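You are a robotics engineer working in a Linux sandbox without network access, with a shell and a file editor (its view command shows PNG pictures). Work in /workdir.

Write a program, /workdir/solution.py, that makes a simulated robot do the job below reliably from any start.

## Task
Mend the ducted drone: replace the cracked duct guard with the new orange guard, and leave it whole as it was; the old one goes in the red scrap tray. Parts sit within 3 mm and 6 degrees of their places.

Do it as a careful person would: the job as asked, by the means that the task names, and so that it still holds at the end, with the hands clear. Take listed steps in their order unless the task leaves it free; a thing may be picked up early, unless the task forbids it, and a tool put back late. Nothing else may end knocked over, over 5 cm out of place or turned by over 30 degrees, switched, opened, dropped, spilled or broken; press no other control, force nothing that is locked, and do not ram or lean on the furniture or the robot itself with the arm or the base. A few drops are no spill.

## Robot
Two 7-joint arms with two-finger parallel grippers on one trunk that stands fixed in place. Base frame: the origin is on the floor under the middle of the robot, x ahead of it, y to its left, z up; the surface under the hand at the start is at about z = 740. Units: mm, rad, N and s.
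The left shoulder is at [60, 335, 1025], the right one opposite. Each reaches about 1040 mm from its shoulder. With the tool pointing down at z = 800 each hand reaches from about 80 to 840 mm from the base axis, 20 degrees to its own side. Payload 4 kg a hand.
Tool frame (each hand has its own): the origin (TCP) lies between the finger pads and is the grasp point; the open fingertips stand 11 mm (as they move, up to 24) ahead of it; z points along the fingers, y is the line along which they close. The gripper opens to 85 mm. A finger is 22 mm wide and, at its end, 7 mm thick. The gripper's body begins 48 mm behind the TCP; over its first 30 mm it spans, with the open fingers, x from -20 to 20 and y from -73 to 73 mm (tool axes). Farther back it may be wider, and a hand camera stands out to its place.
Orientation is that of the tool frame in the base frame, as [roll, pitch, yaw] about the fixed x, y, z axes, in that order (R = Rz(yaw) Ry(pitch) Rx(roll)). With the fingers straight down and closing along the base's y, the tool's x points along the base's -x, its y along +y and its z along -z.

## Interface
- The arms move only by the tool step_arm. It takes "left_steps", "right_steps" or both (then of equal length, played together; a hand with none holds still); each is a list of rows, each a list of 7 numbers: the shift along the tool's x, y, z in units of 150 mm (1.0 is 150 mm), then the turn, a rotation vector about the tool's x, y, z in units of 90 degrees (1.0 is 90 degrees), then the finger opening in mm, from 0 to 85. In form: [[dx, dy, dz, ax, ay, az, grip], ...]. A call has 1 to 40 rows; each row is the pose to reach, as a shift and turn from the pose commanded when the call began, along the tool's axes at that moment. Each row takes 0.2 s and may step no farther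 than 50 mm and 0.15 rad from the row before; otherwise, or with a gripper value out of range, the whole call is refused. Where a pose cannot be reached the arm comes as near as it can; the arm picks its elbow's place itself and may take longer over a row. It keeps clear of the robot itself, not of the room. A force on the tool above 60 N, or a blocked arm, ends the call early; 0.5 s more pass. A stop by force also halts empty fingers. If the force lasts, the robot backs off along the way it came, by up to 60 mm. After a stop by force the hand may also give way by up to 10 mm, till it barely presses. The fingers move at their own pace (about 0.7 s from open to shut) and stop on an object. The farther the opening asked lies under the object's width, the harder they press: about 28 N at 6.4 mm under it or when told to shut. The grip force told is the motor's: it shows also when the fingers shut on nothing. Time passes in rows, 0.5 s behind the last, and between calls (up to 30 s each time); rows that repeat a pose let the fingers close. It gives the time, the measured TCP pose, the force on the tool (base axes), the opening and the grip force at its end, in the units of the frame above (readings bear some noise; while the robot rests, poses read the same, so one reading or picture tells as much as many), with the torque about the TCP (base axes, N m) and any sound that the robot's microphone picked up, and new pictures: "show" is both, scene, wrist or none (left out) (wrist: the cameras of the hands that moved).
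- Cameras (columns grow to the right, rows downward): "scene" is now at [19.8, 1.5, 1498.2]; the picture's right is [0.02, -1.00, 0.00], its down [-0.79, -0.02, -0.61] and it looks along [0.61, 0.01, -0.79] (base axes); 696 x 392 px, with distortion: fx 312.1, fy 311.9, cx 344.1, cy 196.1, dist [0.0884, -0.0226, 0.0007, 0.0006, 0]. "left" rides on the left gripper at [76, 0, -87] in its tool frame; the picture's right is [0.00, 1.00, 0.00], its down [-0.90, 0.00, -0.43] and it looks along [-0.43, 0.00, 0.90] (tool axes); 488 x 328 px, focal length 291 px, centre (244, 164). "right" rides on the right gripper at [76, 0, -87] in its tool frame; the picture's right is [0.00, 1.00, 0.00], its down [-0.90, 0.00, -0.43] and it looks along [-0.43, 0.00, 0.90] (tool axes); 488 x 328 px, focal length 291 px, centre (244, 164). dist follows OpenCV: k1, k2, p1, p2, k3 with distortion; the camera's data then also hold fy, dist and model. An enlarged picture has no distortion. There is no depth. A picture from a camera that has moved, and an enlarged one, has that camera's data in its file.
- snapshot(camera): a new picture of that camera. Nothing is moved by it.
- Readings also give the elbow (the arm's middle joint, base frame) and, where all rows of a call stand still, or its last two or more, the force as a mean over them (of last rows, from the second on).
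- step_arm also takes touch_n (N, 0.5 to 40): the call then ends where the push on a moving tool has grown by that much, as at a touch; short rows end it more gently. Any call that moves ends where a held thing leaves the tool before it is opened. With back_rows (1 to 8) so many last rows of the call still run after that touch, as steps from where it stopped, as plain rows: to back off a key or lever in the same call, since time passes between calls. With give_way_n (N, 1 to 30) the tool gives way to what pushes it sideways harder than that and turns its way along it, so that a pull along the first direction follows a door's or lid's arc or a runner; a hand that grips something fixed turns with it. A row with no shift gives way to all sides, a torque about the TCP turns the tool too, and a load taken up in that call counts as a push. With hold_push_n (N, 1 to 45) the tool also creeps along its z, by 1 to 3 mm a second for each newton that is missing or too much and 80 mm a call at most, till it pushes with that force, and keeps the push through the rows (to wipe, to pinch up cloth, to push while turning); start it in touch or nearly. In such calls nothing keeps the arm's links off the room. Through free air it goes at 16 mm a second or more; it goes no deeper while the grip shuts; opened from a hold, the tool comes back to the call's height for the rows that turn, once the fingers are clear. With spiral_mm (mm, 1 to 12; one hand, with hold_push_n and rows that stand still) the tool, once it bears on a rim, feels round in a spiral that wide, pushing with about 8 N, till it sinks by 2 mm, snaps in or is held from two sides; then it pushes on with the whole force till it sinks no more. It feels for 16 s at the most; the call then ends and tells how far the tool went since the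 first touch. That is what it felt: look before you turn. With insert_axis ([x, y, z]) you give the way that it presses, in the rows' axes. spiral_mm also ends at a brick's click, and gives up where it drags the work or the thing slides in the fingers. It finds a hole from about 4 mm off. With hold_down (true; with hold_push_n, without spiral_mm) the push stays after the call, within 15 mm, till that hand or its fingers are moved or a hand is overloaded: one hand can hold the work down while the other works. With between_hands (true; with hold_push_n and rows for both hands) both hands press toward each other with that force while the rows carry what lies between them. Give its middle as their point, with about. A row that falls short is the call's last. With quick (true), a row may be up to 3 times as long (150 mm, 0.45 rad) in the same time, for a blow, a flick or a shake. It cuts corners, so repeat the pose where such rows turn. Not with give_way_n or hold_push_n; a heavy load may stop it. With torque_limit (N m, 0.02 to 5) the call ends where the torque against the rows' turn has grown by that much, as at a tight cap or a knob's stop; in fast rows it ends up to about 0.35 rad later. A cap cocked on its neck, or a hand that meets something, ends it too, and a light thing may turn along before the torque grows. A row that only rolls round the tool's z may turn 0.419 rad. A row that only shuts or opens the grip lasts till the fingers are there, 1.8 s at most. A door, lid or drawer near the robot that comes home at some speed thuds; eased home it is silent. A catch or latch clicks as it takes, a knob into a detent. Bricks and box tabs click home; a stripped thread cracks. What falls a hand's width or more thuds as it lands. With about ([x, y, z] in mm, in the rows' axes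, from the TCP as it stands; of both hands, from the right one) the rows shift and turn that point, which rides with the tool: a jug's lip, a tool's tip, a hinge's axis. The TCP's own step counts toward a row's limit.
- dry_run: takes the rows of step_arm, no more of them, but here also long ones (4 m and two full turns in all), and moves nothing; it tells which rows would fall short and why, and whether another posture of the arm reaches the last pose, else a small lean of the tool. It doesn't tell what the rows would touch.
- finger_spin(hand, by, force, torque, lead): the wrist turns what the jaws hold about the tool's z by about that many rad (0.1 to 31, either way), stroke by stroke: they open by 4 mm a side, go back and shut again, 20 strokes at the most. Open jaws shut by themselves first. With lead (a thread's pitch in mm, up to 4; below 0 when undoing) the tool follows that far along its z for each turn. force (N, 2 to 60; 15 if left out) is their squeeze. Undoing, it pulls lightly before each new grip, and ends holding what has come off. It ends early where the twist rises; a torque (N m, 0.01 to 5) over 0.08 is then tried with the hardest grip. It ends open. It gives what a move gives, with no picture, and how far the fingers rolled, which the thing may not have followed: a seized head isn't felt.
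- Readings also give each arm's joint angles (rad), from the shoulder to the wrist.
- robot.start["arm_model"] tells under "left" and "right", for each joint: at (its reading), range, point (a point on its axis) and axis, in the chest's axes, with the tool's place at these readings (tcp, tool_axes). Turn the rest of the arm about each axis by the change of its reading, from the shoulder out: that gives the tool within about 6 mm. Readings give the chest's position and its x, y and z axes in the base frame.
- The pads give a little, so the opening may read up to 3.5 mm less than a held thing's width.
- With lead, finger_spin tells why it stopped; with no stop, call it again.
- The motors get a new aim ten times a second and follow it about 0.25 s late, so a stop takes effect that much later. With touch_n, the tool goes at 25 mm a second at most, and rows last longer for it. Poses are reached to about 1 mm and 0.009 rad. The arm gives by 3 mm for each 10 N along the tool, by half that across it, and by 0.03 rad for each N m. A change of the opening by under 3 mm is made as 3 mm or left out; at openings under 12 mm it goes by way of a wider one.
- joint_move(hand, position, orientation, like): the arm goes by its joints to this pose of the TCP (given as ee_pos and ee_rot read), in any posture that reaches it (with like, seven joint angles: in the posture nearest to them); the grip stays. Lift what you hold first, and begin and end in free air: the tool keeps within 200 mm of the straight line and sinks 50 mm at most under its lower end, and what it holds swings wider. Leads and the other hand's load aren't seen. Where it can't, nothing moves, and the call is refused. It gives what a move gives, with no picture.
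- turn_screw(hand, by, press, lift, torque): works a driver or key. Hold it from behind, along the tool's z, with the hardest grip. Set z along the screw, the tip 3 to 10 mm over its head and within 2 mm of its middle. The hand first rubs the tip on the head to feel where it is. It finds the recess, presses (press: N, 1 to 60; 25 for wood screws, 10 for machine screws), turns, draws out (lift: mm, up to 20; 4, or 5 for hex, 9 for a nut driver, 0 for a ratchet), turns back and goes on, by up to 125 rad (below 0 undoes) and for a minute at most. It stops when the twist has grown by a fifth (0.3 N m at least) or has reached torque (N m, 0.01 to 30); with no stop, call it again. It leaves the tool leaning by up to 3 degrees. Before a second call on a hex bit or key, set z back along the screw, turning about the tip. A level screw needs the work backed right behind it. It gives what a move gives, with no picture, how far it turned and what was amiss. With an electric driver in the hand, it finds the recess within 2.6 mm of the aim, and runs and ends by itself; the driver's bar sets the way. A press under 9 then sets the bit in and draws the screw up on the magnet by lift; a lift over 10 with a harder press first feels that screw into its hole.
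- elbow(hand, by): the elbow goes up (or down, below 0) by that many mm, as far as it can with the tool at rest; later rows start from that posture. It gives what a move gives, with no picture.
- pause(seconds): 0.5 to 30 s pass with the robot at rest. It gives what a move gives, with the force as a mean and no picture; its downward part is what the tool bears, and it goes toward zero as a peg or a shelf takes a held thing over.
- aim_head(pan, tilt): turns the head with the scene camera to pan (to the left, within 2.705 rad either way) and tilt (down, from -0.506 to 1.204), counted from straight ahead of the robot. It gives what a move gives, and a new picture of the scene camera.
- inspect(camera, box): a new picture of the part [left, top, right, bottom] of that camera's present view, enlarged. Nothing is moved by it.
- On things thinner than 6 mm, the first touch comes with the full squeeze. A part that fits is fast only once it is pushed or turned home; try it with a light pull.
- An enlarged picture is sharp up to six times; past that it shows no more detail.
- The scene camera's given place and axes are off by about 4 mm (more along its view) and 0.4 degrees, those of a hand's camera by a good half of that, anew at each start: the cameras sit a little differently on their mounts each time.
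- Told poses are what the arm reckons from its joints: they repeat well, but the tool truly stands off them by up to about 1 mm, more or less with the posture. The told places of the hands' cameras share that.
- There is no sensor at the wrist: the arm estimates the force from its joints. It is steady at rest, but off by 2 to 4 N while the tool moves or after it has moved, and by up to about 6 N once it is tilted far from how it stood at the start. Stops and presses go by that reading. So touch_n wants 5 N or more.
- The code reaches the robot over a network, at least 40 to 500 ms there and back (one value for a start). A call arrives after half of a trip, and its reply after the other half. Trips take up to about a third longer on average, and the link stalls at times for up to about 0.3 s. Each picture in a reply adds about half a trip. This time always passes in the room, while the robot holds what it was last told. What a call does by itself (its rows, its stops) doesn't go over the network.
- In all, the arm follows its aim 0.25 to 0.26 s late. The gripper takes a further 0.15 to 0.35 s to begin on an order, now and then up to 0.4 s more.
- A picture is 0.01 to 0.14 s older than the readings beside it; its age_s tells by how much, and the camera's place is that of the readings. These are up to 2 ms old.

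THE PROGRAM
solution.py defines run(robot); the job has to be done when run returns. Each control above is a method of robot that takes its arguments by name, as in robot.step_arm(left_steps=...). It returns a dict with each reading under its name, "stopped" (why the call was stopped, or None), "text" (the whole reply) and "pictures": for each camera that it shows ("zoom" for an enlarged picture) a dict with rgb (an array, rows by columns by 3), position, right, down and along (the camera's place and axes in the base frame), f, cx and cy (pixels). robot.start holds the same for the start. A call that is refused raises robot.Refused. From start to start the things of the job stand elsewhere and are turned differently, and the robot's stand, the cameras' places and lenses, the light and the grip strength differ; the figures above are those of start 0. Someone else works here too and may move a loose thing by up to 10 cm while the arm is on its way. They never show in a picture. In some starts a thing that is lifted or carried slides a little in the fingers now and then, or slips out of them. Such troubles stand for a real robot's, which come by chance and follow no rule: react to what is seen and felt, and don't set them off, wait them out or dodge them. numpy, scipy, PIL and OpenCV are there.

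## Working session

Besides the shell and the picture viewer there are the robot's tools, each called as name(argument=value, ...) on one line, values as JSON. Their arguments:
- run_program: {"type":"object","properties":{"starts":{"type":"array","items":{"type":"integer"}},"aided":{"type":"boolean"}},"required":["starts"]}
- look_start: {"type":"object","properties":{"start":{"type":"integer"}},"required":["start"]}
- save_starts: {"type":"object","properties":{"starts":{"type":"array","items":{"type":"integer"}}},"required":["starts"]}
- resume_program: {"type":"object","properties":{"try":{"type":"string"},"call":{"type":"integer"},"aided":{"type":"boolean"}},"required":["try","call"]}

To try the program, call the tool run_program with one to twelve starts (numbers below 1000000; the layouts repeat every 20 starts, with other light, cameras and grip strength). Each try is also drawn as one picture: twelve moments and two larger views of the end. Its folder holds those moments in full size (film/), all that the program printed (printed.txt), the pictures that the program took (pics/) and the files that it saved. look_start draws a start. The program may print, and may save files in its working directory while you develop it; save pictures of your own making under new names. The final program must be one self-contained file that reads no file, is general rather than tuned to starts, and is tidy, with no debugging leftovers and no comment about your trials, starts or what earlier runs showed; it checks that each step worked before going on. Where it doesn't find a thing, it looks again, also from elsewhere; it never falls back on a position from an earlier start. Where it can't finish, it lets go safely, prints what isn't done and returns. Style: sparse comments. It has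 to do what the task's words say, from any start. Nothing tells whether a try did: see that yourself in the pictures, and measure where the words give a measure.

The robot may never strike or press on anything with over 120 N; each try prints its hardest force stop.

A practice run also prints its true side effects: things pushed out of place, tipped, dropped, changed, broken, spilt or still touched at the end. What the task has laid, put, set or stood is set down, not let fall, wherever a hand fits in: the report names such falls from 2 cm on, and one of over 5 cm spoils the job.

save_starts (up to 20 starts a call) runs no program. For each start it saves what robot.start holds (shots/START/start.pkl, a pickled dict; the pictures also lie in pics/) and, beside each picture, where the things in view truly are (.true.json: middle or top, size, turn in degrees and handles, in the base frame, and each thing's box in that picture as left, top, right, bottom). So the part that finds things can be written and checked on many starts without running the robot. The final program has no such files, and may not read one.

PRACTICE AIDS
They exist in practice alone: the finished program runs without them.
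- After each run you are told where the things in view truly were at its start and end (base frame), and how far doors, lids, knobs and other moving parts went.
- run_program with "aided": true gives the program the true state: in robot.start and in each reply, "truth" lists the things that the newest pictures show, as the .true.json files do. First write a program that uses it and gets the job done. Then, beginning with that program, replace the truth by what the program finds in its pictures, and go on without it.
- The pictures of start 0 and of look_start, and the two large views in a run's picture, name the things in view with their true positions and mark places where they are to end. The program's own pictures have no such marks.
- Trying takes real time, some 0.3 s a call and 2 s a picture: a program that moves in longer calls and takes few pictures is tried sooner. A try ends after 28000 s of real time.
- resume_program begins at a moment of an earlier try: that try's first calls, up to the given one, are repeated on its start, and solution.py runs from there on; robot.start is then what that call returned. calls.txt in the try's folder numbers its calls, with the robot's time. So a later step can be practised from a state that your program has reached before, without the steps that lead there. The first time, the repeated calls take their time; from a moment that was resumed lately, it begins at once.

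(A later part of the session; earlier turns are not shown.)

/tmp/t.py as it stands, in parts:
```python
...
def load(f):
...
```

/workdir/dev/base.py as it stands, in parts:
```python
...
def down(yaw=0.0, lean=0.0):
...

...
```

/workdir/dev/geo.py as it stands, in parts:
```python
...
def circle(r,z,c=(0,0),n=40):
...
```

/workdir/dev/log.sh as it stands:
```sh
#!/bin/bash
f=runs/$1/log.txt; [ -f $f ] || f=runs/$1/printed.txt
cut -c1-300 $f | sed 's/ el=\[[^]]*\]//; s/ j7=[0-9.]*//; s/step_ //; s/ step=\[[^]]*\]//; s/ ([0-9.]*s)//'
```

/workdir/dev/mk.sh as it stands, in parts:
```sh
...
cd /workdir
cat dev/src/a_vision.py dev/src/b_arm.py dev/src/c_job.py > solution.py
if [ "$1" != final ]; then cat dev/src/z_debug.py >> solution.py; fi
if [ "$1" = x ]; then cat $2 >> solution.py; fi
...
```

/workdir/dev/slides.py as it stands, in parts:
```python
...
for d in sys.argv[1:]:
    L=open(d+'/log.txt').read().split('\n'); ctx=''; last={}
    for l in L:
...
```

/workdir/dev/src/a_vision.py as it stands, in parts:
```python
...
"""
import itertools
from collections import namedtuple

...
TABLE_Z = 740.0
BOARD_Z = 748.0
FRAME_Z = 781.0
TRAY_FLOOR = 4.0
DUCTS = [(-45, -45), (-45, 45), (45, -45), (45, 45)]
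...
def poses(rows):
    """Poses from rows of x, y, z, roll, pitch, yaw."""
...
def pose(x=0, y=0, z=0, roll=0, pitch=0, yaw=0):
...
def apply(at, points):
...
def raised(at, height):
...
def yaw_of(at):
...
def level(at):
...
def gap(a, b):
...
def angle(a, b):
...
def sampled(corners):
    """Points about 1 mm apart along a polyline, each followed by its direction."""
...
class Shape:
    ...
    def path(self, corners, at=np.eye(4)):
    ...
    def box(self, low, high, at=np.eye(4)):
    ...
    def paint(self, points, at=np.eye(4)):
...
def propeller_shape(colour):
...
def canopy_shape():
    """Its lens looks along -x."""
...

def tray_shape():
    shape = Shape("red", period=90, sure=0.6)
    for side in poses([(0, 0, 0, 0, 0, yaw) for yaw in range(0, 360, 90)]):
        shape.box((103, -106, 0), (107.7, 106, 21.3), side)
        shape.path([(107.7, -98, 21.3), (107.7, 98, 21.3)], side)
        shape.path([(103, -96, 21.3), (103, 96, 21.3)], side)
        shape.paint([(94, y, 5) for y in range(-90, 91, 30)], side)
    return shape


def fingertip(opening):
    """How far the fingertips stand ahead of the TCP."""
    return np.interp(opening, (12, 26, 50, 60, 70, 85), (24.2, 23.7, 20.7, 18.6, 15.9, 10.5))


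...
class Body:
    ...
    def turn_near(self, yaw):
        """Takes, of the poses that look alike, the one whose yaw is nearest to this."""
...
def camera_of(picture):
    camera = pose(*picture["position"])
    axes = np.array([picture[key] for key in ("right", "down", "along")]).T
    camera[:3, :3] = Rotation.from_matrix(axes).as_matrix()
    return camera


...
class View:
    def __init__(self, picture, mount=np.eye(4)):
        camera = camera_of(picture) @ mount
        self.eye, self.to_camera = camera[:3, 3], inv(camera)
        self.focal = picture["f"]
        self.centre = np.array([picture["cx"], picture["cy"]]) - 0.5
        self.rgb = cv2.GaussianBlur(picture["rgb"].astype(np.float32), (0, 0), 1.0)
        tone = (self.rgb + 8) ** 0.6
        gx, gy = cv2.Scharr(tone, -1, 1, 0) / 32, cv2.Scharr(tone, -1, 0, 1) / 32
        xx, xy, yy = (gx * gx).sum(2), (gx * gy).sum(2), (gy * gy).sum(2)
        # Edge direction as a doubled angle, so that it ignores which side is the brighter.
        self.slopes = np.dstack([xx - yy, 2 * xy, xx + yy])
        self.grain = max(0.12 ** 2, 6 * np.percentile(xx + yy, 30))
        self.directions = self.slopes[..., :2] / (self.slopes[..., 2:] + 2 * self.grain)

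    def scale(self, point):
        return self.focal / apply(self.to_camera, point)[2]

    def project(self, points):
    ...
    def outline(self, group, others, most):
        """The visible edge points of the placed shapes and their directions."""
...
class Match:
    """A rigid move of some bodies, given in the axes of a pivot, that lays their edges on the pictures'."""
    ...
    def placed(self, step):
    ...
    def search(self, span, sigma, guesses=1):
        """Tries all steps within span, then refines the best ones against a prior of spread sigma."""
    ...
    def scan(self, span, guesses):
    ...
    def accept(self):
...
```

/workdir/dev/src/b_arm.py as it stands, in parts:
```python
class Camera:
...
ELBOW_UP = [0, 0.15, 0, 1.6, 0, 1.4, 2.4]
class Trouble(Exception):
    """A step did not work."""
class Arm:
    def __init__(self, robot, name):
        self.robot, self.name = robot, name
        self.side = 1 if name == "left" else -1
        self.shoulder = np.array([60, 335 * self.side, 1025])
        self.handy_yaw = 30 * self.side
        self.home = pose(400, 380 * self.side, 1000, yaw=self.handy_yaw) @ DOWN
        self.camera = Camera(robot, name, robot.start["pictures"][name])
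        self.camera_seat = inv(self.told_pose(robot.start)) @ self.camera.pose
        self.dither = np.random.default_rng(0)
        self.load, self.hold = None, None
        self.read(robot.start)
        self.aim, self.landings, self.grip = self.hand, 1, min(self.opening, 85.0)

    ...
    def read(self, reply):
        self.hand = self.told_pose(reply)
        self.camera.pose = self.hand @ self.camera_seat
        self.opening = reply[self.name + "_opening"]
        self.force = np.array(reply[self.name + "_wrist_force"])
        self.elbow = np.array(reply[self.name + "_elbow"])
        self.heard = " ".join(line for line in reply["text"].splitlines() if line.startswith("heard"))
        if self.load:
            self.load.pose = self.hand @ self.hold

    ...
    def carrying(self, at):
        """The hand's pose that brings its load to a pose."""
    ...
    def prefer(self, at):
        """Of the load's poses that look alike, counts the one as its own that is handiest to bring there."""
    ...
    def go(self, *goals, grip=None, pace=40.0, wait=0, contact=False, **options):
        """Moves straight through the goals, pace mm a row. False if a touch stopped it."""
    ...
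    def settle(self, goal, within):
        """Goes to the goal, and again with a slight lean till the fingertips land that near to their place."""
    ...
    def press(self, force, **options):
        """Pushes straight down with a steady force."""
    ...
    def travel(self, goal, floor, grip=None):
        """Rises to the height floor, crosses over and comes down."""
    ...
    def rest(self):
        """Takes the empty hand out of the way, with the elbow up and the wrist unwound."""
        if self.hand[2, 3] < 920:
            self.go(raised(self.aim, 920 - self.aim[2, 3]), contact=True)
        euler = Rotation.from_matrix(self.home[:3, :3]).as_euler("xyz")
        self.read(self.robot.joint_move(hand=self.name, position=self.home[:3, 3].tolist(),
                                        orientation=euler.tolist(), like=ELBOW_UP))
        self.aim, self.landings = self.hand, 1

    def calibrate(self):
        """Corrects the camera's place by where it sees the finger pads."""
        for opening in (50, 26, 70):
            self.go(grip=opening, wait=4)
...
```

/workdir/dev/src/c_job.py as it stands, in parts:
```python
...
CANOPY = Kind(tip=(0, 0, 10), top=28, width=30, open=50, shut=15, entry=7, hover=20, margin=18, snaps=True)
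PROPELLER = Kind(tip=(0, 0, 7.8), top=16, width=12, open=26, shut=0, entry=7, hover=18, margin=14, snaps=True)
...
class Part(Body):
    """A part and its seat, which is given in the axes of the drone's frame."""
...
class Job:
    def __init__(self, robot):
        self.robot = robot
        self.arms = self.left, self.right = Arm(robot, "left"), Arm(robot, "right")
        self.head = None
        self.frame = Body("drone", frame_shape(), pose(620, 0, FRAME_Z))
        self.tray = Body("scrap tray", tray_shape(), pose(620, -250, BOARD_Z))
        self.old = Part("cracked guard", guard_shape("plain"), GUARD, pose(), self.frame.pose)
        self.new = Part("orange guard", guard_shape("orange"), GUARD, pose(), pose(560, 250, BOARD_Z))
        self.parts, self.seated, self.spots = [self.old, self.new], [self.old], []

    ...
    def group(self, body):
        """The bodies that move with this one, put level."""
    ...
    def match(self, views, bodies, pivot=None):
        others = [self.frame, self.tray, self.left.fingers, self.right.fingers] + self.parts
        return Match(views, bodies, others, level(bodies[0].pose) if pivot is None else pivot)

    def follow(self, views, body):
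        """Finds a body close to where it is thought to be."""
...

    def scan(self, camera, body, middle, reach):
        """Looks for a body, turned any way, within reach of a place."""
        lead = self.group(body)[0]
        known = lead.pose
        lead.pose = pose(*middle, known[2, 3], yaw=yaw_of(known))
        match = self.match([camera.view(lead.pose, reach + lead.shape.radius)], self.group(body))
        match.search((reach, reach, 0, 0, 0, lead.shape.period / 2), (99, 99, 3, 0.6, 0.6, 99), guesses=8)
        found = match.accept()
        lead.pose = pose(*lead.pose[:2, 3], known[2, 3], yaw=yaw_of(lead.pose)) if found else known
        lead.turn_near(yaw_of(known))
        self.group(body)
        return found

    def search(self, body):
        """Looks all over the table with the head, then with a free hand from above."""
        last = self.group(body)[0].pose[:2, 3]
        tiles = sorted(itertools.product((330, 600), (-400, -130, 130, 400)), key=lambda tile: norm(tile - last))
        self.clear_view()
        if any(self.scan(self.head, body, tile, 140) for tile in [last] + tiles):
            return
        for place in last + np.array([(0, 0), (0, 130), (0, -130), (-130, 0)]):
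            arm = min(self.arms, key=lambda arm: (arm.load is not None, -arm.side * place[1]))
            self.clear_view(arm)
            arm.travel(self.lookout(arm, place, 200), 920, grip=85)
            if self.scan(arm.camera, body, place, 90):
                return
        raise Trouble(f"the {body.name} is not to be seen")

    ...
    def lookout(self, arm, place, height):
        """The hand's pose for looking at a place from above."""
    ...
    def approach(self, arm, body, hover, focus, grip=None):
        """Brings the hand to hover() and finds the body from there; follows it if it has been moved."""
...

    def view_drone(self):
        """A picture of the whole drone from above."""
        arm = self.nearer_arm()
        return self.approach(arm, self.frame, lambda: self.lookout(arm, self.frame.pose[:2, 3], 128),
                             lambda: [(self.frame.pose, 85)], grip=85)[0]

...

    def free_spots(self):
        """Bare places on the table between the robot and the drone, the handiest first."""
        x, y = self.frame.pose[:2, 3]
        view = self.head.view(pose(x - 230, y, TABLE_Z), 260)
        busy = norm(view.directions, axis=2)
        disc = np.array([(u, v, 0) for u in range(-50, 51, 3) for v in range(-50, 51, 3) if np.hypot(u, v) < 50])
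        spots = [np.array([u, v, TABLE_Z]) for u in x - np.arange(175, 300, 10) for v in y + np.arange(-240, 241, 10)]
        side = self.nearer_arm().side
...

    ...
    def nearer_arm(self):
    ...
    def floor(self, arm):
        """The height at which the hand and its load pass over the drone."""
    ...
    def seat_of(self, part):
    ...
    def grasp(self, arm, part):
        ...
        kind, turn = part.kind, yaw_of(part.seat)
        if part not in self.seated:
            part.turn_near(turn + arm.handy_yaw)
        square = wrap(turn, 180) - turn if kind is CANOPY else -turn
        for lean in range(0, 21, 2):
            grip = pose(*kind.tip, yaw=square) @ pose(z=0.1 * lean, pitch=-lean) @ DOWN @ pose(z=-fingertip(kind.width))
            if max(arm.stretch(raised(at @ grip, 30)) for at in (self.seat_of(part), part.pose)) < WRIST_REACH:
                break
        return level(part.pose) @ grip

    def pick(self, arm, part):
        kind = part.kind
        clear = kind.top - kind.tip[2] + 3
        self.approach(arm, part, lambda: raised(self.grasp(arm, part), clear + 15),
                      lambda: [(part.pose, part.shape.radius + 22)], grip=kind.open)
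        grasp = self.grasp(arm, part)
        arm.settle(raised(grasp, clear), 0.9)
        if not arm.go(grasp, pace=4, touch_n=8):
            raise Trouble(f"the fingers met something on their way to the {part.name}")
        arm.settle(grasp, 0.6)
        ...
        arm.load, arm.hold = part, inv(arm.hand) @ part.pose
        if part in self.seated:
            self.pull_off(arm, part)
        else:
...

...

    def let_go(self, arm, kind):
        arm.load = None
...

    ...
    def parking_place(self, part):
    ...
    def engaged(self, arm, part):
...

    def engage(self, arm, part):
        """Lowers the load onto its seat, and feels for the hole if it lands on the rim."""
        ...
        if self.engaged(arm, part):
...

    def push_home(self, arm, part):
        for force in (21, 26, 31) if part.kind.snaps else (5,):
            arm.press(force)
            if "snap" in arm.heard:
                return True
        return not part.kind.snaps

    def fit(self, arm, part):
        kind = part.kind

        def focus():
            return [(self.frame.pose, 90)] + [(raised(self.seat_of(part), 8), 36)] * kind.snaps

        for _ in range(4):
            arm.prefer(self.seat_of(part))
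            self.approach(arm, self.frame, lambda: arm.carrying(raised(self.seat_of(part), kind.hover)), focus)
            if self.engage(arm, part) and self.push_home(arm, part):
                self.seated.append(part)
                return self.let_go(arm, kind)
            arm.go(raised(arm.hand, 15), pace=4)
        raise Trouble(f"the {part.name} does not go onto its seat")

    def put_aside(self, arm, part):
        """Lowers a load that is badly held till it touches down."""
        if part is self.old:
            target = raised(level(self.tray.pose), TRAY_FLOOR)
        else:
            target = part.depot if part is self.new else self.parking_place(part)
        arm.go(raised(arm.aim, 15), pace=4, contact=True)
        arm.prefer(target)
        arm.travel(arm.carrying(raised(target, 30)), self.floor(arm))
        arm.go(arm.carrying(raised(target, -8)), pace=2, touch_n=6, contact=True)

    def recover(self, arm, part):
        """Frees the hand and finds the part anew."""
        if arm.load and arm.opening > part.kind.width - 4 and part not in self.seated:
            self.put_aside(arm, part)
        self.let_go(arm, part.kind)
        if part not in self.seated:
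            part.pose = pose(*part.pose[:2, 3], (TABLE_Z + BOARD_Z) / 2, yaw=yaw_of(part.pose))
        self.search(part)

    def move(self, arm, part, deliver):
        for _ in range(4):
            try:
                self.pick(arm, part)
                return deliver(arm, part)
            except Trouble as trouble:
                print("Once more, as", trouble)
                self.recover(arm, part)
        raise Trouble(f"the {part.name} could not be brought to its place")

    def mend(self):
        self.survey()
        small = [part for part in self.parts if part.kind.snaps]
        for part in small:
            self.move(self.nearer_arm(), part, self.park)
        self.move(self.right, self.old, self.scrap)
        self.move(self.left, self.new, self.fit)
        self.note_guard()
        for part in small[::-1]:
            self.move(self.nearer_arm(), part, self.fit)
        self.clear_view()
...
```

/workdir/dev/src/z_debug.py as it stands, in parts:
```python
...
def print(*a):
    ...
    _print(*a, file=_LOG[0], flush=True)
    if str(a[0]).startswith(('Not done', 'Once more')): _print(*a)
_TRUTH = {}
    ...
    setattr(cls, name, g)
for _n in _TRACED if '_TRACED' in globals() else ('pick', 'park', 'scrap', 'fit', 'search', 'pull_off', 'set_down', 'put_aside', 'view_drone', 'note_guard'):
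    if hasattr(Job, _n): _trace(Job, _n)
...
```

```bash
cd /workdir && python - <<'E'
import re
p='dev/src/a_vision.py'
s=open(p).read()
s=s.replace('''import itertools
from collections''','''import copy
import itertools
from collections''')
old=s[s.index('def tray_shape():'):s.index('def fingertip(opening):')]
new='''class TrayShape(Shape):
    """Only its outline counts: the foot of each wall that faces the eye, the rim of the others."""

    def __init__(self):
        super().__init__("red", period=90, sure=0.6)
        self.walls = poses([(0, 0, 0, 0, 0, yaw) for yaw in range(0, 360, 90)])
        for wall in self.walls:
            self.path([(107.7, -98, 21.3), (107.7, 98, 21.3)], wall)
            self.paint([(94, y, 5) for y in range(-90, 91, 30)], wall)

    def edges(self, eye):
        heights = [1 if apply(inv(wall), eye)[0] > 107.7 else 21.3 for wall in self.walls]
        return np.vstack([sampled(apply(wall, [(107.7, -98, z), (107.7, 98, z)]))
                          for wall, z in zip(self.walls, heights)])


'''
s=s.replace(old,new)
old=s[s.index('        tone = (self.rgb + 8) ** 0.6'):s.index('    def scale(self, point):')]
new='''        self.trace((self.rgb + 8) ** 0.6)

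    def trace(self, tone):
        gx, gy = cv2.Scharr(tone, -1, 1, 0) / 32, cv2.Scharr(tone, -1, 0, 1) / 32
        xx, xy, yy = (gx * gx).sum(2), (gx * gy).sum(2), (gy * gy).sum(2)
        # Edge direction as a doubled angle, so that it ignores which side is the brighter.
        self.slopes = np.dstack([xx - yy, 2 * xy, xx + yy])
        self.grain = max(0.12 ** 2, 6 * np.percentile(xx + yy, 30))
        self.directions = self.slopes[..., :2] / (self.slopes[..., 2:] + 2 * self.grain)

    def reds(self):
        """The same view with no edges but those between red and other colours."""
        share = np.clip(self.rgb[..., 0] / (self.rgb.sum(2) + 10), 0.47, 0.53)
        view = copy.copy(self)
        view.trace(cv2.GaussianBlur(np.dstack([60 * share] * 3), (0, 0), 1.5))
        return view

'''
s=s.replace(old,new)
open(p,'w').write(s)
p='dev/src/c_job.py'
s=open(p).read()
s=s.replace('tray_shape()','TrayShape()')
s=s.replace('''        others = [self.frame, self.tray, self.left''','''        if bodies[0] is self.tray:
            views = [view.reds() for view in views]
        others = [self.frame, self.tray, self.left''')
open(p,'w').write(s)
E
cat > /tmp/traytest.py <<'E'
import re,glob,json,sys,os
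exec(open('/workdir/dev/src/a_vision.py').read())
STANDING = (99, 99, 1.5, 0.4, 0.4, 99)
ims=[]
for run in sorted(glob.glob('/workdir/runs/01[4-7]_*')):
    f=run+'/log.txt'
    if not os.path.exists(f): f=run+'/printed.txt'
    calls=[int(l.split()[0]) for l in open(run+'/calls.txt') if 'inspect' in l]
    zooms=sorted(glob.glob(run+'/pics/*_zoom.png'))
    for l in open(f):
        m=re.search(r'm(\d+) @(\d+) scrap tray\+0 q=(\S+) (\[.*?\]) step=(\[.*?\]) TRUE (\[.*?\]) z=\S+ yaw=(\S+)',l)
        if not m: continue
        c=int(m[2]); 
        if calls.index(c)>=len(zooms): continue
        z=zooms[calls.index(c)]
        pic=json.load(open(z[:-3]+'json')); pic['rgb']=cv2.imread(z)[:,:,::-1].copy()
        got=np.array(eval(m[4])); step=np.array(eval(m[5])); true=np.array(eval(m[6]))
        head=pic['position'][2]>1300
        v=View(pic).reds()
        b=Body('tray',TrayShape(),pose(*(got[:2]-step[:2]),748))
        M=Match([v],[b],[],b.pose)
        if head: M.search((140,140,0,0,0,45),(99, 99, 3, 0.6, 0.6, 99),guesses=8)
        else: M.search((16,16,0,0,0,4),STANDING)
        at=M.placed(M.step)[0][1]
        print(os.path.basename(run),m[1],'head' if head else 'wrist','q %.2f (old %s)'%(M.quality,m[3]),'err',np.round(at[:2,3]-true,1),'z %.1f'%at[2,3],'yaw %.1f/%s'%(yaw_of(at),m[7]),'old',np.round(got[:2]-true,1))
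        if not head:
            im=np.clip(v.rgb,0,255).astype(np.uint8); im[...,1]=np.maximum(im[...,1],(norm(v.directions,axis=2)*255).astype(np.uint8))
            P,D=v.outline(M.placed(M.step),[],300)
            for u in v.project(P): cv2.circle(im,tuple(int(round(a)) for a in u),1,(255,0,255),-1)
            ims.append(cv2.resize(im,(488,328))[:,:,::-1])
ims=ims[:16]
cv2.imwrite('/tmp/t.png',np.vstack([np.hstack(ims[i:i+4]) for i in range(0,len(ims)-3,4)]))
E
python /tmp/traytest.py
```

```text
014_start1 4 head q 0.99 (old 0.99) err [ 7.9 -7.8] z 741.6 yaw -0.3/-90.0 old [-6.5  0.8]
014_start1 40 wrist q 0.00 (old 0.91) err [-6.6  0.7] z 748.0 yaw 0.0/-90.0 old [2.6 0.3]
014_start10 4 head q 0.99 (old 0.98) err [ 9.8 -1.1] z 741.3 yaw 0.2/-90.0 old [-0.3  1.9]
014_start10 41 wrist q 0.50 (old 0.92) err [1.  1.2] z 745.2 yaw 0.2/-90.0 old [-2.8  1.1]
014_start15 4 head q 0.99 (old 0.95) err [  4.7 -12. ] z 741.4 yaw -0.2/-90.0 old [-2.1 -5.8]
014_start16 4 head q 0.99 (old 0.99) err [  8.8 -13.2] z 740.9 yaw -0.3/-90.0 old [-1.2 -7.9]
014_start16 40 wrist q 0.00 (old 0.89) err [-1.1 -7.9] z 748.0 yaw 0.0/-90.0 old [ 1.2 -0.1]
014_start2 4 head q 0.99 (old 0.92) err [  7.6 -13. ] z 746.2 yaw 0.0/-90.0 old [-5.  -6.1]
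014_start2 43 wrist q 0.53 (old 0.92) err [2.5 2.5] z 745.8 yaw -0.2/-90.0 old [2.1 1.3]
014_start3 4 head q 0.99 (old 0.99) err [ 7.8 -5.2] z 742.1 yaw -0.1/-90.0 old [ 1.4 -2.2]
014_start3 40 wrist q 0.00 (old 0.93) err [ 1.4 -2.2] z 748.0 yaw 0.0/-90.0 old [1.6 0.7]
015_start11 4 head q 0.99 (old 0.98) err [  7.5 -12.9] z 728.7 yaw -0.4/-90.0 old [-11.5  -0.5]
015_start11 40 wrist q 0.00 (old 0.89) err [-11.4  -0.4] z 748.0 yaw 0.0/-90.0 old [-14.5   0.9]
015_start12 4 head q 0.99 (old 0.96) err [ 3.8 -9.8] z 731.9 yaw -0.1/-90.0 old [-16.4   3.1]
015_start12 46 wrist q 0.47 (old 0.94) err [2.8 1.2] z 747.0 yaw 0.1/-90.0 old [-2.6  1.3]
015_start12 48 wrist q 0.49 (old 0.95) err [2.2 1.1] z 746.7 yaw 0.1/-90.0 old [1.7 1.8]
015_start13 4 head q 0.99 (old 0.99) err [ 12.7 -10.9] z 731.9 yaw 0.2/-90.0 old [-0.3 -2. ]
015_start13 40 wrist q 0.36 (old 0.93) err [ 0.1 -2.3] z 747.0 yaw -0.7/-90.0 old [ 1.1 -0.3]
015_start14 4 head q 0.99 (old 0.99) err [7.7 4. ] z 737.0 yaw 0.2/-90.0 old [-3.8 11.7]
015_start14 40 wrist q 0.56 (old 0.81) err [-0.4  1.8] z 748.7 yaw 0.8/-90.0 old [2.1 1.7]
015_start14 42 wrist q 0.50 (old 0.72) err [-0.5  1.4] z 748.8 yaw 0.7/-90.0 old [2.2 1.5]
015_start15 4 head q 0.99 (old 0.94) err [  4.8 -11.9] z 741.6 yaw -0.2/-90.0 old [-2.3 -5.5]
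015_start15 48 wrist q 0.55 (old 0.86) err [-0.9  1.2] z 748.1 yaw 0.3/-90.0 old [2.1 1.7]
015_start2 4 head q 0.99 (old 0.91) err [  7.6 -13. ] z 746.2 yaw 0.0/-90.0 old [-5.2 -6.1]
015_start2 40 wrist q 0.00 (old 0.93) err [-5.2 -6. ] z 748.0 yaw 0.0/-90.0 old [2.1 1.2]
015_start4 4 head q 0.98 (old 0.99) err [14.  -5.6] z 738.3 yaw 0.4/-90.0 old [-1.1  4.8]
015_start5 4 head q 0.99 (old 0.98) err [  8.1 -13.1] z 735.5 yaw -0.6/-90.0 old [-12.3  -2.9]
015_start5 46 wrist q 0.00 (old 0.46) err [-0.2 66.1] z 748.0 yaw 0.0/-99.0 old [-2.6 67.4]
015_start5 55 wrist q 0.00 (old 0.00) err [-3.6 72.4] z 748.0 yaw 0.0/-101.0 old [-3.6 72.4]
015_start5 56 head q 0.99 (old 0.93) err [  6.3 -13.7] z 736.8 yaw -11.4/-101.0 old [-10.4  -3.7]
015_start5 58 wrist q 0.00 (old 0.89) err [-9.5 -6.2] z 748.0 yaw 0.0/-101.0 old [ 2.4 -0.3]
015_start6 4 head q 0.99 (old 0.99) err [ 7.2 -1.6] z 743.5 yaw 0.0/-90.0 old [-2.1  3.6]
015_start6 43 wrist q 0.54 (old 0.89) err [0.6 1.8] z 749.1 yaw 0.4/-90.0 old [1.4 0.6]
015_start7 4 head q 0.99 (old 0.97) err [8.4 0.7] z 737.3 yaw 0.1/-90.0 old [-19.9   8.4]
015_start7 40 wrist q 0.52 (old 0.91) err [ 1.  -0.8] z 745.4 yaw -0.0/-90.0 old [-4.5  0.2]
015_start7 42 wrist q 0.49 (old 0.83) err [ 0.2 -0.5] z 745.6 yaw -0.0/-90.0 old [1.4 1.1]
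015_start8 4 head q 0.99 (old 1.00) err [ -3.6 -10.5] z 747.7 yaw -0.4/-90.0 old [ -0.6 -12. ]
015_start8 42 wrist q 0.58 (old 0.88) err [-1.   0.4] z 748.1 yaw -0.1/-90.0 old [2.8 1.1]
015_start8 47 wrist q 0.52 (old 0.87) err [-1.5 -0.1] z 747.7 yaw -0.2/-90.0 old [2.3 0.8]
015_start9 4 head q 0.99 (old 0.99) err [-2.2 -1. ] z 745.7 yaw -0.1/-90.0 old [-9.8  5.1]
015_start9 40 wrist q 0.47 (old 0.86) err [-0.5  2.5] z 745.7 yaw -0.2/-90.0 old [0.4 0.5]
015_start9 42 wrist q 0.51 (old 0.95) err [-1.4 -0.3] z 750.4 yaw -0.1/-90.0 old [0.5 0.7]
016_start3 4 head q 0.99 (old 0.76) err [ 8.1 -5.2] z 742.4 yaw -0.1/-90.0 old [ 2.9 -5.2]
016_start4 4 head q 0.98 (old 0.66) err [13.5 -5.4] z 739.0 yaw 0.3/-90.0 old [14.5 -5.8]
017_start3 4 head q 0.99 (old 0.72) err [ 7.8 -5.2] z 742.2 yaw -0.1/-90.0 old [-9.1 -5.3]
017_start4 4 head q 0.97 (old 0.67) err [13.5 -5.3] z 738.8 yaw 0.3/-90.0 old [ 4.3 -3.2]
```

View /tmp/t.png

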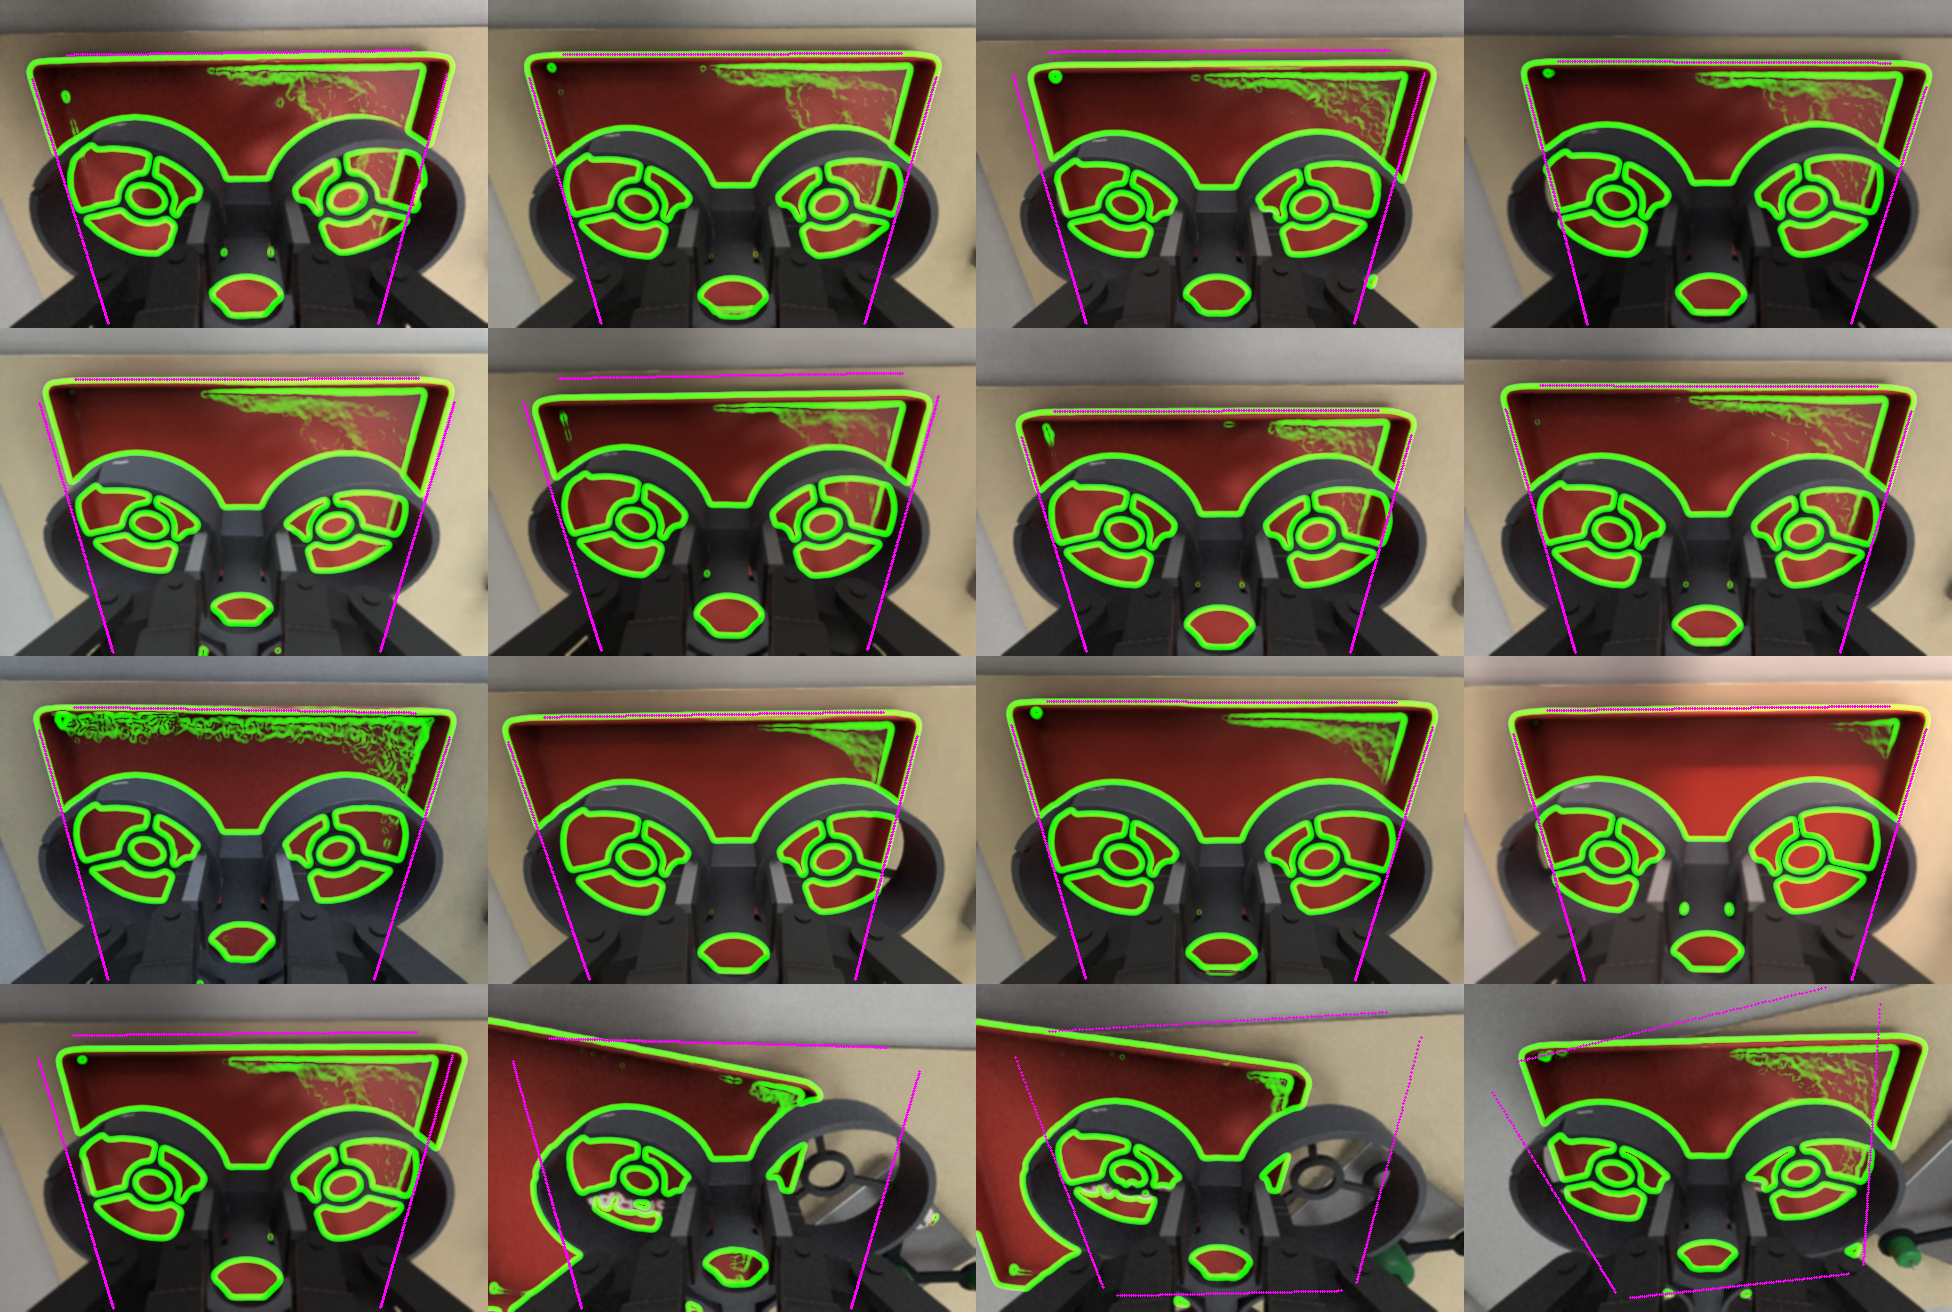

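```bash
cd /workdir && grep -h -o "heard.*" runs/015_*/log.txt | sed 's/[0-9.]\+/N/g' | sort | uniq -c | sort -rn | head -20; grep -h -A3 "== pull_off" runs/015_start9/log.txt | cut -c1-200 | head -30; grep -h "^#" runs/015_*/log.txt | sed 's/.*j7=[-0-9.]* //' | grep -v "^heard" | sed 's/[0-9.]\+/N/g' | sort | uniq -c | sort -rn | head
```

```text
     55 heard: pop
     50 heard: snap
== pull_off right canopy
#23 t=42.0 step_ r rows=11 p=[568.4, -8.9, 841.9] F=[1.7, -0.1, -0.2] op=30.1 gf=35.4 el=[395.0, -245.0, 1265.0] j7=2.224  heard: pop
#24 t=43.1 step_ r rows=2 p=[568.3, -9.2, 849.1] F=[1.4, -0.3, 0.3] op=30.1 gf=35.4 el=[393.0, -246.0, 1268.0] j7=2.227 
== park right canopy
--
== pull_off right white propeller
#41 t=68.5 step_ r rows=11 p=[523.8, -54.4, 834.3] F=[2.3, 1.1, -1.5] op=12.0 gf=34.7 el=[377.0, -285.0, 1298.0] j7=2.169  heard: pop
#42 t=69.6 step_ r rows=2 p=[524.4, -54.6, 842.2] F=[1.3, -0.1, -0.2] op=12.0 gf=35.0 el=[374.0, -286.0, 1301.0] j7=2.175 
== park right white propeller
--
== pull_off right green propeller
#56 t=92.0 step_ r rows=11 p=[524.7, 35.3, 834.2] F=[1.4, 0.5, 0.6] op=12.0 gf=34.5 el=[384.0, -217.0, 1268.0] j7=2.094  heard: pop
#57 t=93.2 step_ r rows=2 p=[524.7, 35.4, 842.0] F=[2.5, -0.4, -0.2] op=12.0 gf=35.4 el=[382.0, -218.0, 1271.0] j7=2.098 
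== park right green propeller
--
== pull_off right green propeller
#71 t=116.3 step_ r rows=11 p=[615.1, -54.1, 833.6] F=[2.4, 0.7, -0.5] op=12.0 gf=34.7 el=[412.0, -271.0, 1247.0] j7=2.335  heard: pop
#72 t=117.4 step_ r rows=2 p=[614.4, -54.5, 840.9] F=[1.7, -1.5, 0.5] op=12.0 gf=34.8 el=[410.0, -271.0, 1251.0] j7=2.339 
== park right green propeller
--
== pull_off right white propeller
#86 t=141.0 step_ r rows=11 p=[614.1, 36.2, 834.5] F=[2.3, -0.4, 1.7] op=12.0 gf=34.8 el=[413.0, -195.0, 1211.0] j7=2.309  heard: pop
#87 t=142.1 step_ r rows=2 p=[614.0, 35.8, 841.1] F=[2.3, -0.1, 0.4] op=12.0 gf=35.0 el=[411.0, -195.0, 1213.0] j7=2.311 
== park right white propeller
--
== pull_off right cracked guard
#103 t=168.5 step_ r rows=11 p=[524.1, -9.4, 819.3] F=[2.9, -1.3, -0.6] op=25.3 gf=35.1 el=[386.0, -248.0, 1278.0] j7=2.117 
#104 t=170.0 step_ r rows=4 p=[524.6, -9.1, 834.1] F=[2.7, 0.9, -0.9] op=25.3 gf=34.4 el=[381.0, -250.0, 1285.0] j7=2.126 
== scrap right cracked guard
   1876 
     55  heard: pop
     50  heard: snap
     36  right hand out of reach, approached as far as the arm can: row N
     34  right hand out of reach, approached as far as the arm can: row N (row N: joint N at its end (N is at the shoulder); short by N mm and N rad)
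     16  left hand out of reach, approached as far as the arm can: row N
     15  left hand out of reach, approached as far as the arm can: row N (row N: joint N, N at its end (N is at the shoulder); short by N mm and N rad)
      5  left hand out of reach, approached as far as the arm can: row N (row N: joint N at its end (N is at the shoulder); short by N mm and N rad)
      3 stopped in row N (right hand): the force on the tool changed by as much as was asked; the commanded pose now lies on the row's lin
      1 stopped in row N (left hand): the force on the tool changed by as much as was asked; the commanded pose now lies on the row's line
```

```bash
cd /workdir && python - <<'E'
import re,glob
import numpy as np
v=[]
for f in glob.glob('runs/015_*/log.txt'):
    L=open(f).read().split('\n')
    for i,l in enumerate(L):
        if l.startswith('== pull_off'):
            F=lambda s: eval(re.search(r'F=(\[.*?\])',s)[1])[2]
            v.append((F(L[i-1]),F(L[i+1])))
v=np.array(v); print(len(v), v.mean(0), v.std(0), v.min(0), v.max(0), (v[:,1]-v[:,0]).min())
E
grep -n -B1 -A6 "snap" runs/017_start*/log.txt | cut -c1-190 | head -40
```

```text
66 [ 0.91060606 -0.41060606] [0.98751736 1.16334533] [-2.  -5.6] [3.1 1.7] -5.1
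runs/017_start4/log.txt-299-   m96 @241 green propeller+0 q=0.73 [713.01, -105.93, 800.15, 29.66, 0.69] step=[0.39, 0.17, 0.21, -0.22, -0.34, -0.18] TRUE [713.0, -114.0] z=801.0 yaw=-90.0 ti
runs/017_start4/log.txt:300:#242 t=409.5 step_ r rows=7 p=[714.6, -105.5, 825.0] F=[-0.6, 0.9, 1.1] op=11.9 gf=43.7 el=[439.0, -250.0, 1189.0] j7=2.644 stopped in row 7 (right hand): it sank
runs/017_start4/log.txt-301-SPIRAL ["right joints allow a turn about the tool's z of: [6.109, -0.524]", 'the right tool went since the first touch: [1.1, 1.1, -5.8]', 'stopped in row 7 (righ
runs/017_start4/log.txt-302-   m97 @243 green propeller+0 q=0.76 [714.04, -104.75, 794.12, 29.7, 0.08] step=[-0.1, 0.03, 0.14, 0.32, 0.47, -0.27] TRUE [714.0, -113.0] z=795.0 yaw=-90.0 tilt=
runs/017_start4/log.txt:303:TRIAL green propeller (-1.8, -1.8) first False [-1.7, -1.6, 6.6] then True [-0.71, -0.38, 0.53] angle 0.4 slide [-0.0, -0.0, 0.1] heard: snap
runs/017_start4/log.txt-304-#244 t=411.7 step_ r rows=4 p=[712.3, -103.6, 832.8] F=[-3.8, 2.9, -11.4] op=11.9 gf=43.3 el=[438.0, -248.0, 1191.0] j7=2.648 
runs/017_start4/log.txt-305-== park right green propeller
runs/017_start4/log.txt-306-#245 t=416.3 step_ r rows=19 p=[454.5, 34.0, 820.2] F=[-9.7, -14.0, 28.2] op=11.9 gf=43.7 el=[330.0, -187.0, 1315.0] j7=2.049 
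runs/017_start4/log.txt-307-!! Trouble in park : the right arm does not reach far enough
```

```bash
cd /workdir && cp -r dev/src dev/src_v3 && python - <<'E'
p='dev/src/a_vision.py'
s=open(p).read()
s=s.replace('''        for wall in self.walls:
            self.path(''','''        for wall in self.walls:
            self.box((103, -106, 0), (107.7, 106, 21.3), wall)
            self.path(''')
open(p,'w').write(s)

p='dev/src/b_arm.py'
s=open(p).read()
s=s.replace('''        self.load, self.hold = None, None
''','''        self.load, self.hold, self.heard = None, None, ""
''')
s=s.replace('''self.heard = " ".join(''','''self.heard += "".join(''')
s=s.replace('''        self.read(self.robot.joint_move(hand=self.name, position=self.home[:3, 3].tolist(),
                                        orientation=euler.tolist(), like=ELBOW_UP))
        self.aim, self.landings = self.hand, 1
''','''        try:
            self.read(self.robot.joint_move(hand=self.name, position=self.home[:3, 3].tolist(),
                                            orientation=euler.tolist(), like=ELBOW_UP))
            self.aim, self.landings = self.hand, 1
        except self.robot.Refused:
            self.travel(self.home, 920)
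''')
open(p,'w').write(s)

p='dev/src/c_job.py'
s=open(p).read()
def sub(a,b,new):
    global s
    i=s.index(a); j=s.index(b,i) if b else len(s)
    s=s[:i]+new+s[j:]
s=s.replace('''STANDING = (99, 99, 1.5, 0.4, 0.4, 99)
''','''AHEAD = (600, 0)
STANDING = (99, 99, 1.5, 0.4, 0.4, 99)
''')
s=s.replace('pose(620, 0, FRAME_Z)','pose(*AHEAD, FRAME_Z)').replace('pose(620, -250, BOARD_Z)','pose(*AHEAD, BOARD_Z)').replace('pose(560, 250, BOARD_Z)','pose(*AHEAD, BOARD_Z)')
sub('    def scan(self, camera','    def search(self, body)','''    def scan(self, camera, body, middle, reach):
        """Looks for a body, turned any way, within reach of a place."""
        lead = self.group(body)[0]
        known = lead.pose
        lead.pose = pose(*middle, known[2, 3], yaw=yaw_of(known))
        view = camera.view(lead.pose, reach + lead.shape.radius)
        match = self.match([view], self.group(body))
        match.search((reach, reach, 0, 0, 0, lead.shape.period / 2), (99, 99, 3, 0.6, 0.6, 99), guesses=8)
        found = match.accept()
        ray = lead.pose[:3, 3] - view.eye
        place = view.eye + ray * (known[2, 3] - view.eye[2]) / ray[2]
        lead.pose = pose(*place, yaw=yaw_of(lead.pose)) if found else known
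        lead.turn_near(yaw_of(known))
        self.group(body)
        return found

''')
sub('    def view_drone(self)','    def free_spots','''    def view_from_above(self, arm, body, height):
        return self.approach(arm, body, lambda: self.lookout(arm, body.pose[:2, 3], height),
                             lambda: [(body.pose, 0.7 * height)], grip=85)[0]

    def views_of_drone(self):
        """Pictures of the whole drone from several heights, each taken only when asked for."""
        return (self.view_from_above(self.nearer_arm(), self.frame, height) for height in (128, 150, 110))

    def survey(self):
        for arm in self.arms:
            arm.rest()
            arm.calibrate()
        self.head = Camera(self.robot, "scene", self.robot.aim_head(pan=0.0, tilt=0.95)["pictures"]["scene"])
        for body in (self.frame, self.tray, self.new):
            self.search(body)
        self.spots = self.free_spots()
        propellers = [("green propeller", propeller_shape("green"), PROPELLER),
                      ("white propeller", propeller_shape("plain"), PROPELLER)]
        seats = [(pose(z=20.1), [("canopy", canopy_shape(), CANOPY)])] + [(pose(*duct, 14), propellers) for duct in DUCTS]
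        for view in self.views_of_drone():
            seats = [(seat, options) for seat, options in seats if not self.note_part(view, seat, options)]
            if not seats:
                return
        raise Trouble("the drone's canopy and propellers are not all to be seen")

    def note_part(self, view, seat, options):
        """Notes which of these parts is on a seat, and how it is turned."""
        parts = [Part(name, shape, kind, seat, self.frame.pose @ seat) for name, shape, kind in options]
        span = (1, 1, 0, 0, 0, parts[0].shape.period / 2)
        best = max((self.match([view], [part]).search(span, (1, 1, 1, 0.3, 0.3, 99), guesses=4) for part in parts),
                   key=lambda match: match.quality)
        if not best.accept():
            return False
        part = best.bodies[0]
        part.seat = seat @ pose(yaw=yaw_of(inv(self.frame.pose) @ part.pose))
        self.parts.append(part)
        self.seated.append(part)
        return True

    def sits(self, view, part):
        """Whether the picture shows a part within 2.5 mm and 5 degrees of its seat."""
        match = self.match([view], [part]).search((2, 2, 0, 0, 0, 4), (2, 2, 1, 0.5, 0.5, 5))
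        return match.accept() and gap(part.pose, self.seat_of(part)) < 2.5 and angle(part.pose, self.seat_of(part)) < 5

    def unseated(self, parts):
        """Those of the parts that no picture of the drone shows on their seats."""
        for view in self.views_of_drone():
            self.match([view], [self.frame]).search((1, 1, 0, 0, 0, 0), (1, 1, 1, 0.3, 0.3, 1)).accept()
            parts = [part for part in parts if not self.sits(view, part)]
            if not parts:
                break
        return parts

    def scrapped(self):
        """Whether the cracked guard is seen lying within the tray's walls."""
        view = self.view_from_above(self.right, self.old, 190)
        if not self.follow([view], self.tray):
            self.search(self.tray)
        ducts = apply(inv(self.tray.pose) @ self.old.pose, [(*duct, 0) for duct in DUCTS])
        return np.abs(ducts).max() < 70

''')
sub('        if part in self.seated:\n            self.pull_off','    def let_go','''        if part not in self.seated:
            part.depot = level(part.pose)
        elif not self.pull_off(arm, part):
            raise Trouble(f"the {part.name} does not come off")

    def pull_off(self, arm, part):
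        """Lifts the load slowly off its seat. If the drone comes along, it is lowered again."""
        start = arm.aim
        arm.go(raised(start, 8), pace=0.7, contact=True)
        self.seated = [other for other in self.seated if other is not part]
        if arm.force[2] < -8:
            self.seated.append(part)
            arm.go(start, pace=0.7, contact=True)
            return False
        arm.go(raised(start, part.kind.entry + 10), pace=4, contact=True)
        return True

''')
sub('    def engage(self','    def put_aside','''    def push_home(self, arm, part):
        """Lowers the load onto its seat, feels for the hole if it lands on the rim, and presses it in."""
        kind, seat, arm.heard = part.kind, self.seat_of(part), ""
        arm.settle(arm.carrying(raised(seat, kind.entry + 1.5)), 0.45)
        arm.go(arm.carrying(raised(seat, 2.5)), pace=1, touch_n=7, contact=True)
        if not self.engaged(arm, part):
            if not kind.snaps or angle(part.pose, seat) > 3:
                return False
            arm.press(9, spiral_mm=3)
            if "snap" not in arm.heard and not self.engaged(arm, part):
                return False
        for force in (21, 26, 31) if kind.snaps else (5,):
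            if "snap" not in arm.heard:
                arm.press(force)
        return "snap" in arm.heard or not kind.snaps

    def fit(self, arm, part):
        kind = part.kind

        def focus():
            return [(self.frame.pose, 90)] + [(raised(self.seat_of(part), 8), 36)] * kind.snaps

        for _ in range(4):
            arm.prefer(self.seat_of(part))
            self.approach(arm, self.frame, lambda: arm.carrying(raised(self.seat_of(part), kind.hover)), focus)
            if self.push_home(arm, part):
                self.seated.append(part)
            elif self.pull_off(arm, part):
                continue
            return self.let_go(arm, kind)
        raise Trouble(f"the {part.name} does not go onto its seat")

    def fit_guard(self, arm, part):
        """Fits the guard and notes how it sits, within its play round the motors."""
        self.fit(arm, part)
        if self.unseated([part]):
            raise Trouble(f"the {part.name} does not sit right")
        seat = inv(self.frame.pose) @ part.pose
        part.seat = pose(*np.clip(seat[:2, 3], -0.6, 0.6), yaw=np.clip(yaw_of(seat), -0.5, 0.5))

''')
sub('    def put_aside',None,'''    def put_aside(self, arm, part):
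        """Lowers a load that is badly held till it touches down."""
        if part is self.old:
            target = raised(level(self.tray.pose), TRAY_FLOOR)
        else:
            target = part.depot if part is self.new else self.parking_place(part)
        arm.prefer(target)
        arm.travel(arm.carrying(raised(target, 30)), self.floor(arm) + 10)
        arm.go(arm.carrying(raised(target, -8)), pace=2, touch_n=6, contact=True)

    def free_hand(self, arm):
        part = arm.load
        if part and arm.opening > part.kind.width - 4 and part not in self.seated and self.pull_off(arm, part):
            self.put_aside(arm, part)
        if part:
            self.let_go(arm, part.kind)
        else:
            arm.go(grip=max(arm.grip, arm.opening + 12), wait=4, contact=True)
            arm.go(raised(arm.aim, 30), pace=8, contact=True)

    def recover(self, arm, part):
        """Frees the hand and finds the part anew."""
        self.free_hand(arm)
        if part not in self.seated:
            part.pose = pose(*part.pose[:2, 3], (TABLE_Z + BOARD_Z) / 2, yaw=yaw_of(part.pose))
        self.search(part)

    def move(self, arm, part, deliver):
        for _ in range(4):
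            try:
                self.pick(arm, part)
                return deliver(arm, part)
            except Trouble as trouble:
                print("Once more, as", trouble)
            self.recover(arm, part)
            if deliver == self.fit and part in self.seated:
                return
        raise Trouble(f"the {part.name} could not be brought to its place")

    def mend(self):
        self.survey()
        small = [part for part in self.parts if part.kind.snaps]
        for part in small:
            self.move(self.nearer_arm(), part, self.park)
        self.move(self.right, self.old, self.scrap)
        self.move(self.left, self.new, self.fit_guard)
        for part in small[::-1]:
            self.move(self.nearer_arm(), part, self.fit)
        if not self.scrapped():
            self.move(self.right, self.old, self.scrap)
        return self.unseated(self.seated)

    def to_do(self):
        steps = [f"put the {part.name} on" for part in self.parts if part is not self.old and part not in self.seated]
        in_tray = self.old not in self.seated and gap(self.old.pose, self.tray.pose) < 35
        return ["put the cracked guard in the scrap tray"] * (not in_tray) + steps


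def run(robot):
    job = Job(robot)
    try:
        for part in job.mend():
            print(f"Not sure: the {part.name} is not seen squarely on its seat.")
    except (Trouble, robot.Refused) as trouble:
        print(f"Not done, as {trouble}. Still to do: {'; '.join(job.to_do()) or 'the last check'}.")
    for arm in job.arms:
        try:
            if arm.load:
                job.free_hand(arm)
            arm.rest()
        except (Trouble, robot.Refused) as trouble:
            print(f"The {arm.name} hand is not clear, as {trouble}.")
''')
open(p,'w').write(s)
p='dev/src/z_debug.py'
s=open(p).read()
s=s.replace("'view_drone', 'note_guard'","'view_from_above', 'unseated', 'scrapped'").replace("('Not done', 'Once more')","('Not ', 'Once more', 'The ')")
open(p,'w').write(s)
E
dev/mk.sh
```

```text
1138 solution.py
```

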